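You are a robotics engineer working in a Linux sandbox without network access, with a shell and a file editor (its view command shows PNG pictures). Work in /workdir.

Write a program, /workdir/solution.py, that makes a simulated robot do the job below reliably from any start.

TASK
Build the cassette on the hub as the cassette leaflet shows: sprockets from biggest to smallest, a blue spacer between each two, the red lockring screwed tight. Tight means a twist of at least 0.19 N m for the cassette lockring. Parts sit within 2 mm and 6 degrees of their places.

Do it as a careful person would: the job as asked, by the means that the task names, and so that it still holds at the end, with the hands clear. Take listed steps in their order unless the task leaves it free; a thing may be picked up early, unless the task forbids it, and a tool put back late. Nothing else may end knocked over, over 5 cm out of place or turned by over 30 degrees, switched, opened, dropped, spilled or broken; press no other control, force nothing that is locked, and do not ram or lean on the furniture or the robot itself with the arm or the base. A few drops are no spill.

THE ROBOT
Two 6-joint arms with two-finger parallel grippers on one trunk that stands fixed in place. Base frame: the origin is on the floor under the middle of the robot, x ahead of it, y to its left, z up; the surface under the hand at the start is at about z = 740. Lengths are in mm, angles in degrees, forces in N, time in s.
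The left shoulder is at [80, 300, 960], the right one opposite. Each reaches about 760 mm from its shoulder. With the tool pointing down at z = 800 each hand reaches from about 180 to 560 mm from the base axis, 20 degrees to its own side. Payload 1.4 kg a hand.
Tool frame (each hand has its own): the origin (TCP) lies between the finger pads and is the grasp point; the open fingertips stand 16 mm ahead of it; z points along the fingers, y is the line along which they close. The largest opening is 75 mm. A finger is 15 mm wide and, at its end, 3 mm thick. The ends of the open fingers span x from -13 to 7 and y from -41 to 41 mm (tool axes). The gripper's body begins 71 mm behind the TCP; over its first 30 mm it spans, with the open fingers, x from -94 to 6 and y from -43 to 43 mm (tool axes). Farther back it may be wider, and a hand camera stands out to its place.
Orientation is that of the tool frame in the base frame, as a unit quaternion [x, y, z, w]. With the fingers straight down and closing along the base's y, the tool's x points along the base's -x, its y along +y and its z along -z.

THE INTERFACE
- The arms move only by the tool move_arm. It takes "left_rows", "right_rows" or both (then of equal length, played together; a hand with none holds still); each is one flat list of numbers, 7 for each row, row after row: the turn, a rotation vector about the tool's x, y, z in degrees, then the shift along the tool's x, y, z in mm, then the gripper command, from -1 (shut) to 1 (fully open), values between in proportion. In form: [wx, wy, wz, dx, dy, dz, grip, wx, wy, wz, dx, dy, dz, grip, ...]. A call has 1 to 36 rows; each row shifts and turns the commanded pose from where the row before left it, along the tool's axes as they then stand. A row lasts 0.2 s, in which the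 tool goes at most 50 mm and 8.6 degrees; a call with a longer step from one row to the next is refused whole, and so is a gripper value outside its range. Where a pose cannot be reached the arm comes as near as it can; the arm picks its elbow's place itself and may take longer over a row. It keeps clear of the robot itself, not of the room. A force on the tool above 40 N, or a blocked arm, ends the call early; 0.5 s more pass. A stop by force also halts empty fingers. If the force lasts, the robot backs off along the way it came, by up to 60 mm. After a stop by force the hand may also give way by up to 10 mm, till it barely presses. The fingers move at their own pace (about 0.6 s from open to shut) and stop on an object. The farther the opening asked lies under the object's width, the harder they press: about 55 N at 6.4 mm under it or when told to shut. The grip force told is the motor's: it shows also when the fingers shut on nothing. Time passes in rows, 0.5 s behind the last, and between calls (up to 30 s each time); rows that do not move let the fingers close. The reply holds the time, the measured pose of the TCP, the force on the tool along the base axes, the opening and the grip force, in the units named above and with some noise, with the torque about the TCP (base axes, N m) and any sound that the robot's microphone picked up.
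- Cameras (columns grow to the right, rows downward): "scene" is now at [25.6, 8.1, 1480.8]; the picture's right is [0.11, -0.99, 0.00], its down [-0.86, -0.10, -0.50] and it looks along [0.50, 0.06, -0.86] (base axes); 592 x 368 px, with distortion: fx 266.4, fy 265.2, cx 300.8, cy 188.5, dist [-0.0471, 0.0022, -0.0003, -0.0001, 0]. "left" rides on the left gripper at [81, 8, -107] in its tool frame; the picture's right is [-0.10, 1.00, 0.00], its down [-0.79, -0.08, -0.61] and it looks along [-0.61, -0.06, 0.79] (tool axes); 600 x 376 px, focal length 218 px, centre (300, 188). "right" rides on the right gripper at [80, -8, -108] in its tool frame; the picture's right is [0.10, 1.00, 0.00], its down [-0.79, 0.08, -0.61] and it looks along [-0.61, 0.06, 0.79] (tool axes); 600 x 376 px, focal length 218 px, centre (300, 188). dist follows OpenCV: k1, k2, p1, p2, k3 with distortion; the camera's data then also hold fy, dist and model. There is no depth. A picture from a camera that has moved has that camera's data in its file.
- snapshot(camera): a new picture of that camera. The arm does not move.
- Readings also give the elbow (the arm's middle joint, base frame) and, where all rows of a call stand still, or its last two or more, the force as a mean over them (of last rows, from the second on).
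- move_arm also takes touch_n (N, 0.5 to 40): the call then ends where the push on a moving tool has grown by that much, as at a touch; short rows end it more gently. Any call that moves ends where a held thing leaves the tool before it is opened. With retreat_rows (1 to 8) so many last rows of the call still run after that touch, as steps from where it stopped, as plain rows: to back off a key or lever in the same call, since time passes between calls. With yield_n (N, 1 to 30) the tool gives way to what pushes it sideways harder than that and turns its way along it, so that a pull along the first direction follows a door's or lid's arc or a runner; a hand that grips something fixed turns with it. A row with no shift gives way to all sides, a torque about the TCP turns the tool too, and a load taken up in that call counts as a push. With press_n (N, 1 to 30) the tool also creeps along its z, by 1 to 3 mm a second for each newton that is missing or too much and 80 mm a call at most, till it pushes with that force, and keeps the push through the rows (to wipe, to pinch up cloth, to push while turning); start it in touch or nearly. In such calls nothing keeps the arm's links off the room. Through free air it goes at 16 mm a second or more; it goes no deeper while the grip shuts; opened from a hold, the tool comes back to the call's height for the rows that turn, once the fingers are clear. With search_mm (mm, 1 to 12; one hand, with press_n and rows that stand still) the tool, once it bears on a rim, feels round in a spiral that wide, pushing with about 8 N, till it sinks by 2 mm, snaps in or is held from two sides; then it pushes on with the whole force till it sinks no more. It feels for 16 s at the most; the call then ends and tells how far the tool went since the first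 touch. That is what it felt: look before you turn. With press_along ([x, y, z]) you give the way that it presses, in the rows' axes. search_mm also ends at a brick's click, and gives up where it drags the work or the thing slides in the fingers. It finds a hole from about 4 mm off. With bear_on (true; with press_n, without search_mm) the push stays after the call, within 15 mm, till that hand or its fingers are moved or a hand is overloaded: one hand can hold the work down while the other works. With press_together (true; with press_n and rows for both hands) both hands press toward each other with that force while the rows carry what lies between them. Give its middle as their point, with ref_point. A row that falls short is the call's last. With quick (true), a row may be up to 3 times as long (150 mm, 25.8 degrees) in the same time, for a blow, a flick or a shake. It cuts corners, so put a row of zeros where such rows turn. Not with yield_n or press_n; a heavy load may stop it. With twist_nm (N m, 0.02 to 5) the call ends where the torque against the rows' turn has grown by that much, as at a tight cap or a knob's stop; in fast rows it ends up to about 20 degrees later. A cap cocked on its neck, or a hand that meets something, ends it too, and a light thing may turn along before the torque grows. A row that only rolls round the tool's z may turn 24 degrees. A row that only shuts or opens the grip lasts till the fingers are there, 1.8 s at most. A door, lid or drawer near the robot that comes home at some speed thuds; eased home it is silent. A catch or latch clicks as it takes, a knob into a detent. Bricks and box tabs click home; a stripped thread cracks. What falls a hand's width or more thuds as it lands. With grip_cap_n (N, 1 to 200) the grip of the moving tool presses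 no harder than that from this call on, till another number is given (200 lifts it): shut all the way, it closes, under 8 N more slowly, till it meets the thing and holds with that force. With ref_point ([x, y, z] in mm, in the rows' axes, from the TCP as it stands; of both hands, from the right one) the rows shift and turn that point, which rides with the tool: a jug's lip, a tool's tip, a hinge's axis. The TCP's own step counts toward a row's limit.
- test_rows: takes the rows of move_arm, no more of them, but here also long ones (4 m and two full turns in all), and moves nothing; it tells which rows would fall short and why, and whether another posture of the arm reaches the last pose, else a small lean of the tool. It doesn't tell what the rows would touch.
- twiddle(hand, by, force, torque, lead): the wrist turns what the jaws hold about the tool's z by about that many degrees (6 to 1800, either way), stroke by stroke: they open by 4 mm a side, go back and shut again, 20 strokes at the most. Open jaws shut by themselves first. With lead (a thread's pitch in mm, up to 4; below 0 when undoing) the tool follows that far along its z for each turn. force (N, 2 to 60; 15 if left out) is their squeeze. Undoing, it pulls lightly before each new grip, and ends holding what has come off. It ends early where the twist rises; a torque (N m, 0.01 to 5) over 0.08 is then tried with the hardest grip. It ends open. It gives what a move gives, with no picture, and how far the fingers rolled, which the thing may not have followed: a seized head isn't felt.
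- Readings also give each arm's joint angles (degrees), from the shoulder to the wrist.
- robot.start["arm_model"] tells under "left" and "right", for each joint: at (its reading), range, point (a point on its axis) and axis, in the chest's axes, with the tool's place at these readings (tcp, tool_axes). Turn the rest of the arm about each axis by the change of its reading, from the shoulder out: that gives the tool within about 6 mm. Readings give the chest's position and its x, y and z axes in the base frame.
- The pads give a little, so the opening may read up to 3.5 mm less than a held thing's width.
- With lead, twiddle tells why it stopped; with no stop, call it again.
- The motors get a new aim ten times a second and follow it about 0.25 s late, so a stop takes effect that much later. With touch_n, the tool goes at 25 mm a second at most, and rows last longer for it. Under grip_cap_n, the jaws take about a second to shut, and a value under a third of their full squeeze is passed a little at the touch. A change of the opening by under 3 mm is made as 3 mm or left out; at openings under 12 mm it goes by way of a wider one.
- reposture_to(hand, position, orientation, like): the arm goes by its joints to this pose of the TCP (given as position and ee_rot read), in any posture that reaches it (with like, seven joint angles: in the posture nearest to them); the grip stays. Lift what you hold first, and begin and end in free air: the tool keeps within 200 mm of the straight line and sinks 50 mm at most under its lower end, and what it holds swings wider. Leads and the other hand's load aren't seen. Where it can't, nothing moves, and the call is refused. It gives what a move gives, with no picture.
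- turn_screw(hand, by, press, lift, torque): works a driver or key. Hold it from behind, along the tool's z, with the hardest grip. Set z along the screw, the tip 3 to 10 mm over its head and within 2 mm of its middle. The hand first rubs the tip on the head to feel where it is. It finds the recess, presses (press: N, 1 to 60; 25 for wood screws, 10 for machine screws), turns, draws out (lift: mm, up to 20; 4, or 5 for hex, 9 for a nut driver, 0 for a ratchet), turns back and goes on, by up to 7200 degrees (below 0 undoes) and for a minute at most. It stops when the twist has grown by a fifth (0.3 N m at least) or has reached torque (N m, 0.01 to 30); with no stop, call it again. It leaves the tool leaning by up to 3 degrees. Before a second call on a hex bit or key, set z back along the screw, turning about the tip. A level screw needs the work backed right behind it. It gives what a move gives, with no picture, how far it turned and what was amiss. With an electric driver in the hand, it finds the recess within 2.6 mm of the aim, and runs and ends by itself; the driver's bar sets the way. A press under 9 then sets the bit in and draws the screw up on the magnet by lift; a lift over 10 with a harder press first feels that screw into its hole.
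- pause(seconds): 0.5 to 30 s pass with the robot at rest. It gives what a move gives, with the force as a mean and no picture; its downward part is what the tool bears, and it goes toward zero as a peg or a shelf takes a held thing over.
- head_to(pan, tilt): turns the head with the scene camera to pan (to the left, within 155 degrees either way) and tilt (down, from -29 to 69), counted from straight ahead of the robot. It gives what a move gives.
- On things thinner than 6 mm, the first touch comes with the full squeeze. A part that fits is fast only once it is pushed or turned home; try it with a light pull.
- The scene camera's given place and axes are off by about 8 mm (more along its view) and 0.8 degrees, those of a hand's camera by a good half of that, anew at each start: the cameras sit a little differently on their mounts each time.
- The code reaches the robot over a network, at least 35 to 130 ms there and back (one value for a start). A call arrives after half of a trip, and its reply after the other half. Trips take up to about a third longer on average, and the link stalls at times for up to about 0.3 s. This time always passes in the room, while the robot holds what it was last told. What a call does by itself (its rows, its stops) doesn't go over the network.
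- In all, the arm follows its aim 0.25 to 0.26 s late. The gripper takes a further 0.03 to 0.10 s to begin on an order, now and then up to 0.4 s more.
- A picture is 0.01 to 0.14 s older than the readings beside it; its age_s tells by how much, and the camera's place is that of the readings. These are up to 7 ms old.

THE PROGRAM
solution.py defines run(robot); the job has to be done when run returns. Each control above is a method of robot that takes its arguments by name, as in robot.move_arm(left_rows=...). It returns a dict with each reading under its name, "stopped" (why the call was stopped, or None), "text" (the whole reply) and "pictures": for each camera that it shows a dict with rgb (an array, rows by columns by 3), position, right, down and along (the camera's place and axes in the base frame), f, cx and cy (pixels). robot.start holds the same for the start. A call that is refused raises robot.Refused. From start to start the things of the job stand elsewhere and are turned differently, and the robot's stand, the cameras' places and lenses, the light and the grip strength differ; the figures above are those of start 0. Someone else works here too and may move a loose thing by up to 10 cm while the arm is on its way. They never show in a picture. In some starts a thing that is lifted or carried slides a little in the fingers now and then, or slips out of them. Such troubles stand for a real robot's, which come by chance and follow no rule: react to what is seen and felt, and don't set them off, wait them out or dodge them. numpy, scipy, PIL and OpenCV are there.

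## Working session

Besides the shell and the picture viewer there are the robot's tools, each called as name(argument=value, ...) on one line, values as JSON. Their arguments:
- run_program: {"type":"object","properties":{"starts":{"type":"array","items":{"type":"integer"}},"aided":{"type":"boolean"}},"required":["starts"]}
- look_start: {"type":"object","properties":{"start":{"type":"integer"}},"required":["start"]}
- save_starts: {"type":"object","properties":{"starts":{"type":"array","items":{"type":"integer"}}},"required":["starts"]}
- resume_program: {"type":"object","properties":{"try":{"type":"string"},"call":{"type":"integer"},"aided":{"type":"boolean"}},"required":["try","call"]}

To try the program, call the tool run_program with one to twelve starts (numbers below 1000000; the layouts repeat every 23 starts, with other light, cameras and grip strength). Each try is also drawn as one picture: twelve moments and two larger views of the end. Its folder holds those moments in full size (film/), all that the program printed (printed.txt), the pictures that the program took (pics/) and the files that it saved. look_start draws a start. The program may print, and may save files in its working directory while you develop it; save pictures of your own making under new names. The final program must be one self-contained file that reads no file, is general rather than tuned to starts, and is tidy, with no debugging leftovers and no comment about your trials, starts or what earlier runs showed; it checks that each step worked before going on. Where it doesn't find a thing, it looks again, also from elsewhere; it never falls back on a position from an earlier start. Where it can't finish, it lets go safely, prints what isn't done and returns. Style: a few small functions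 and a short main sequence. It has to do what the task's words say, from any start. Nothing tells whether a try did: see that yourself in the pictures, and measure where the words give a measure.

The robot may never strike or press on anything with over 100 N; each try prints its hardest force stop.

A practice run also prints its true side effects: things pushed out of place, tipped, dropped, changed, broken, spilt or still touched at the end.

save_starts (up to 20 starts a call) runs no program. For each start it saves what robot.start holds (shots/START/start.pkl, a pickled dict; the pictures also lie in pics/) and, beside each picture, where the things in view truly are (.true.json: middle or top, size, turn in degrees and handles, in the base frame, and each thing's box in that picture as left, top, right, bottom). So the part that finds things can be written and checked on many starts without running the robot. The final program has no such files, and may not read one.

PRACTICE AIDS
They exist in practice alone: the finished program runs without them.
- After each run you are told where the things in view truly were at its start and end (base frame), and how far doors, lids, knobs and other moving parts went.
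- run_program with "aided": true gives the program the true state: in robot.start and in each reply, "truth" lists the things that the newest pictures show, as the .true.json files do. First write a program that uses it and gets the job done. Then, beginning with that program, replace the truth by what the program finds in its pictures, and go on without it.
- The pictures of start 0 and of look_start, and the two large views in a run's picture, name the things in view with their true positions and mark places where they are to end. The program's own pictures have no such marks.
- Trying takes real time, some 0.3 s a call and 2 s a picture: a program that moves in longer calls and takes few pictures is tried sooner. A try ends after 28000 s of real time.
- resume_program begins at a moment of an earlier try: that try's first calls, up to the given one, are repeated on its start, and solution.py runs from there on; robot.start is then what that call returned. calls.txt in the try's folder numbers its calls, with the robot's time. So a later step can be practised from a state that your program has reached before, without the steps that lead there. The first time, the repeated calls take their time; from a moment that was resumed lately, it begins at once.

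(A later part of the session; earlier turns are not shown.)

View /workdir/v/a.png

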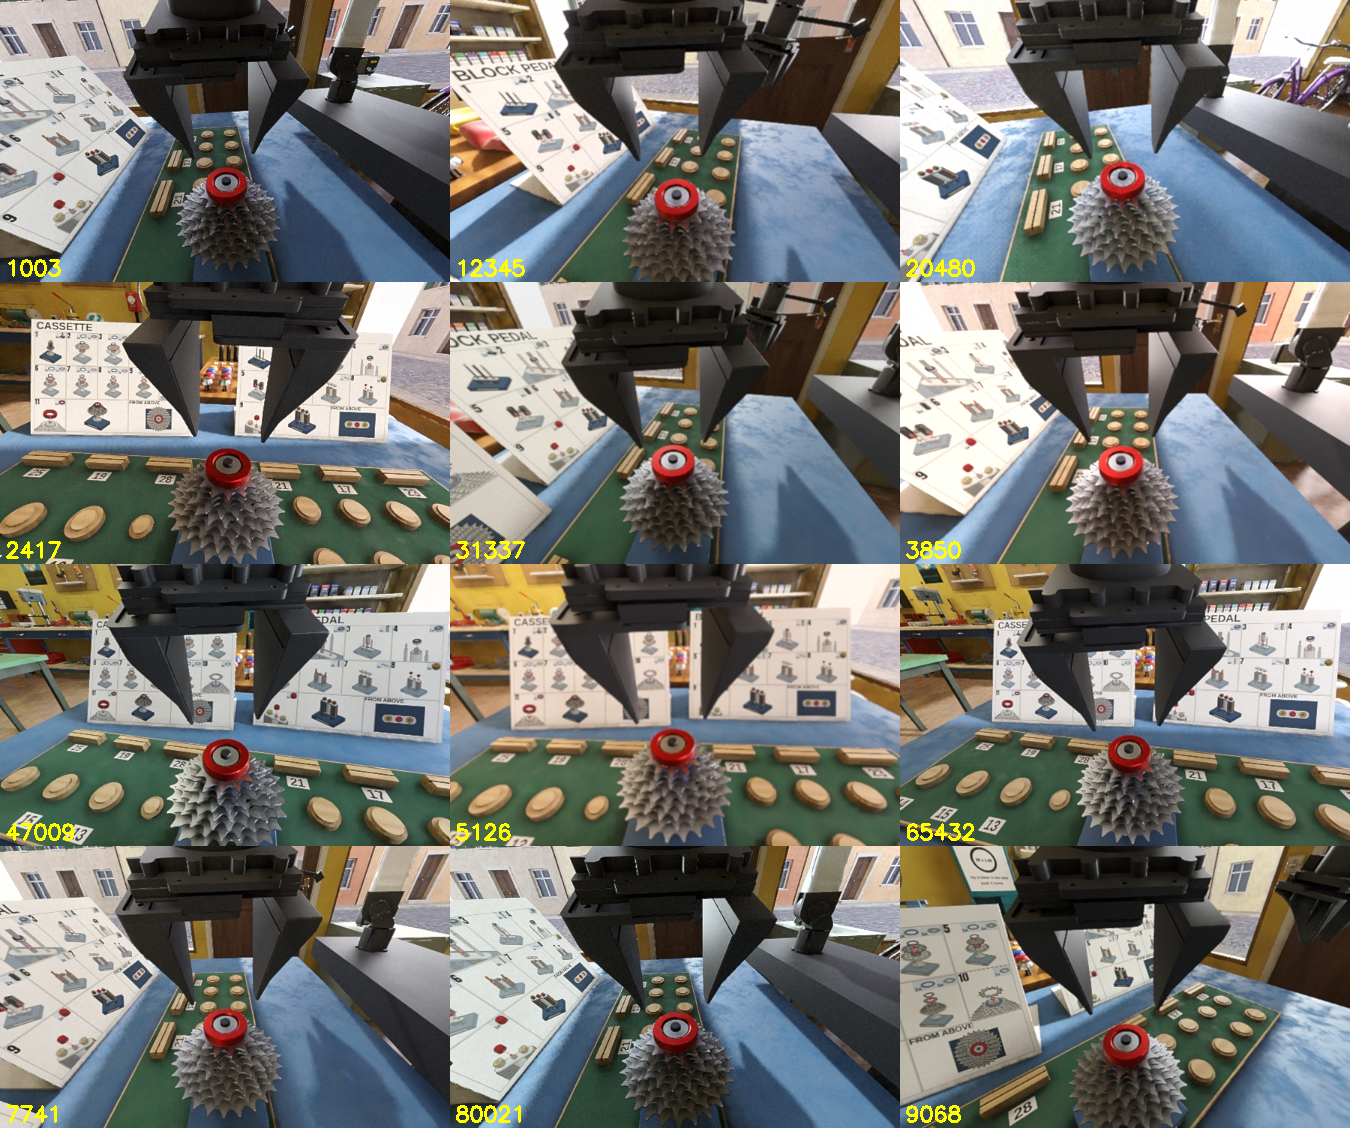

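View /workdir/runs/042_start7741/film.png

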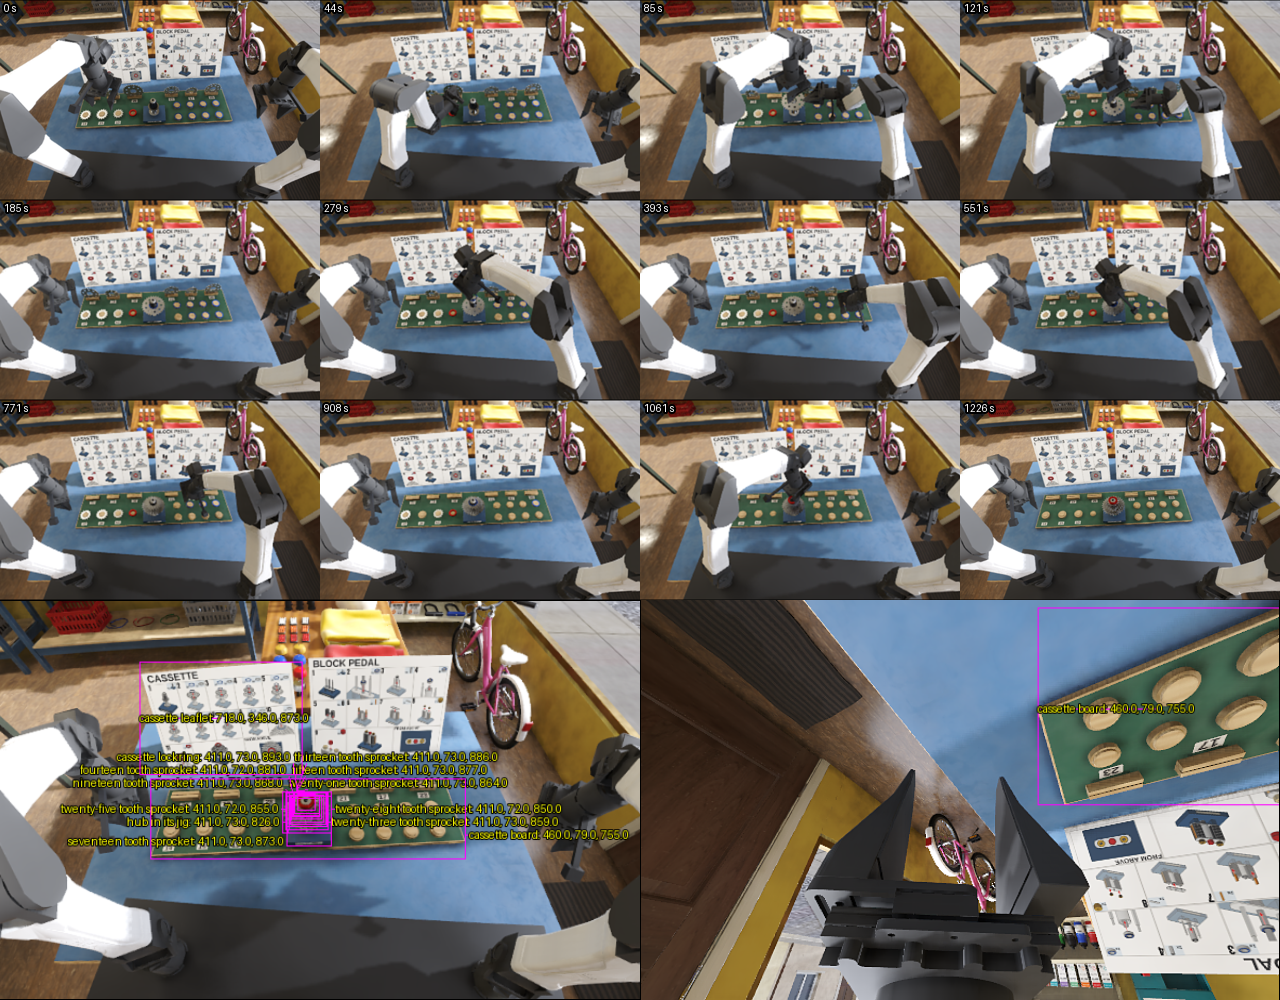

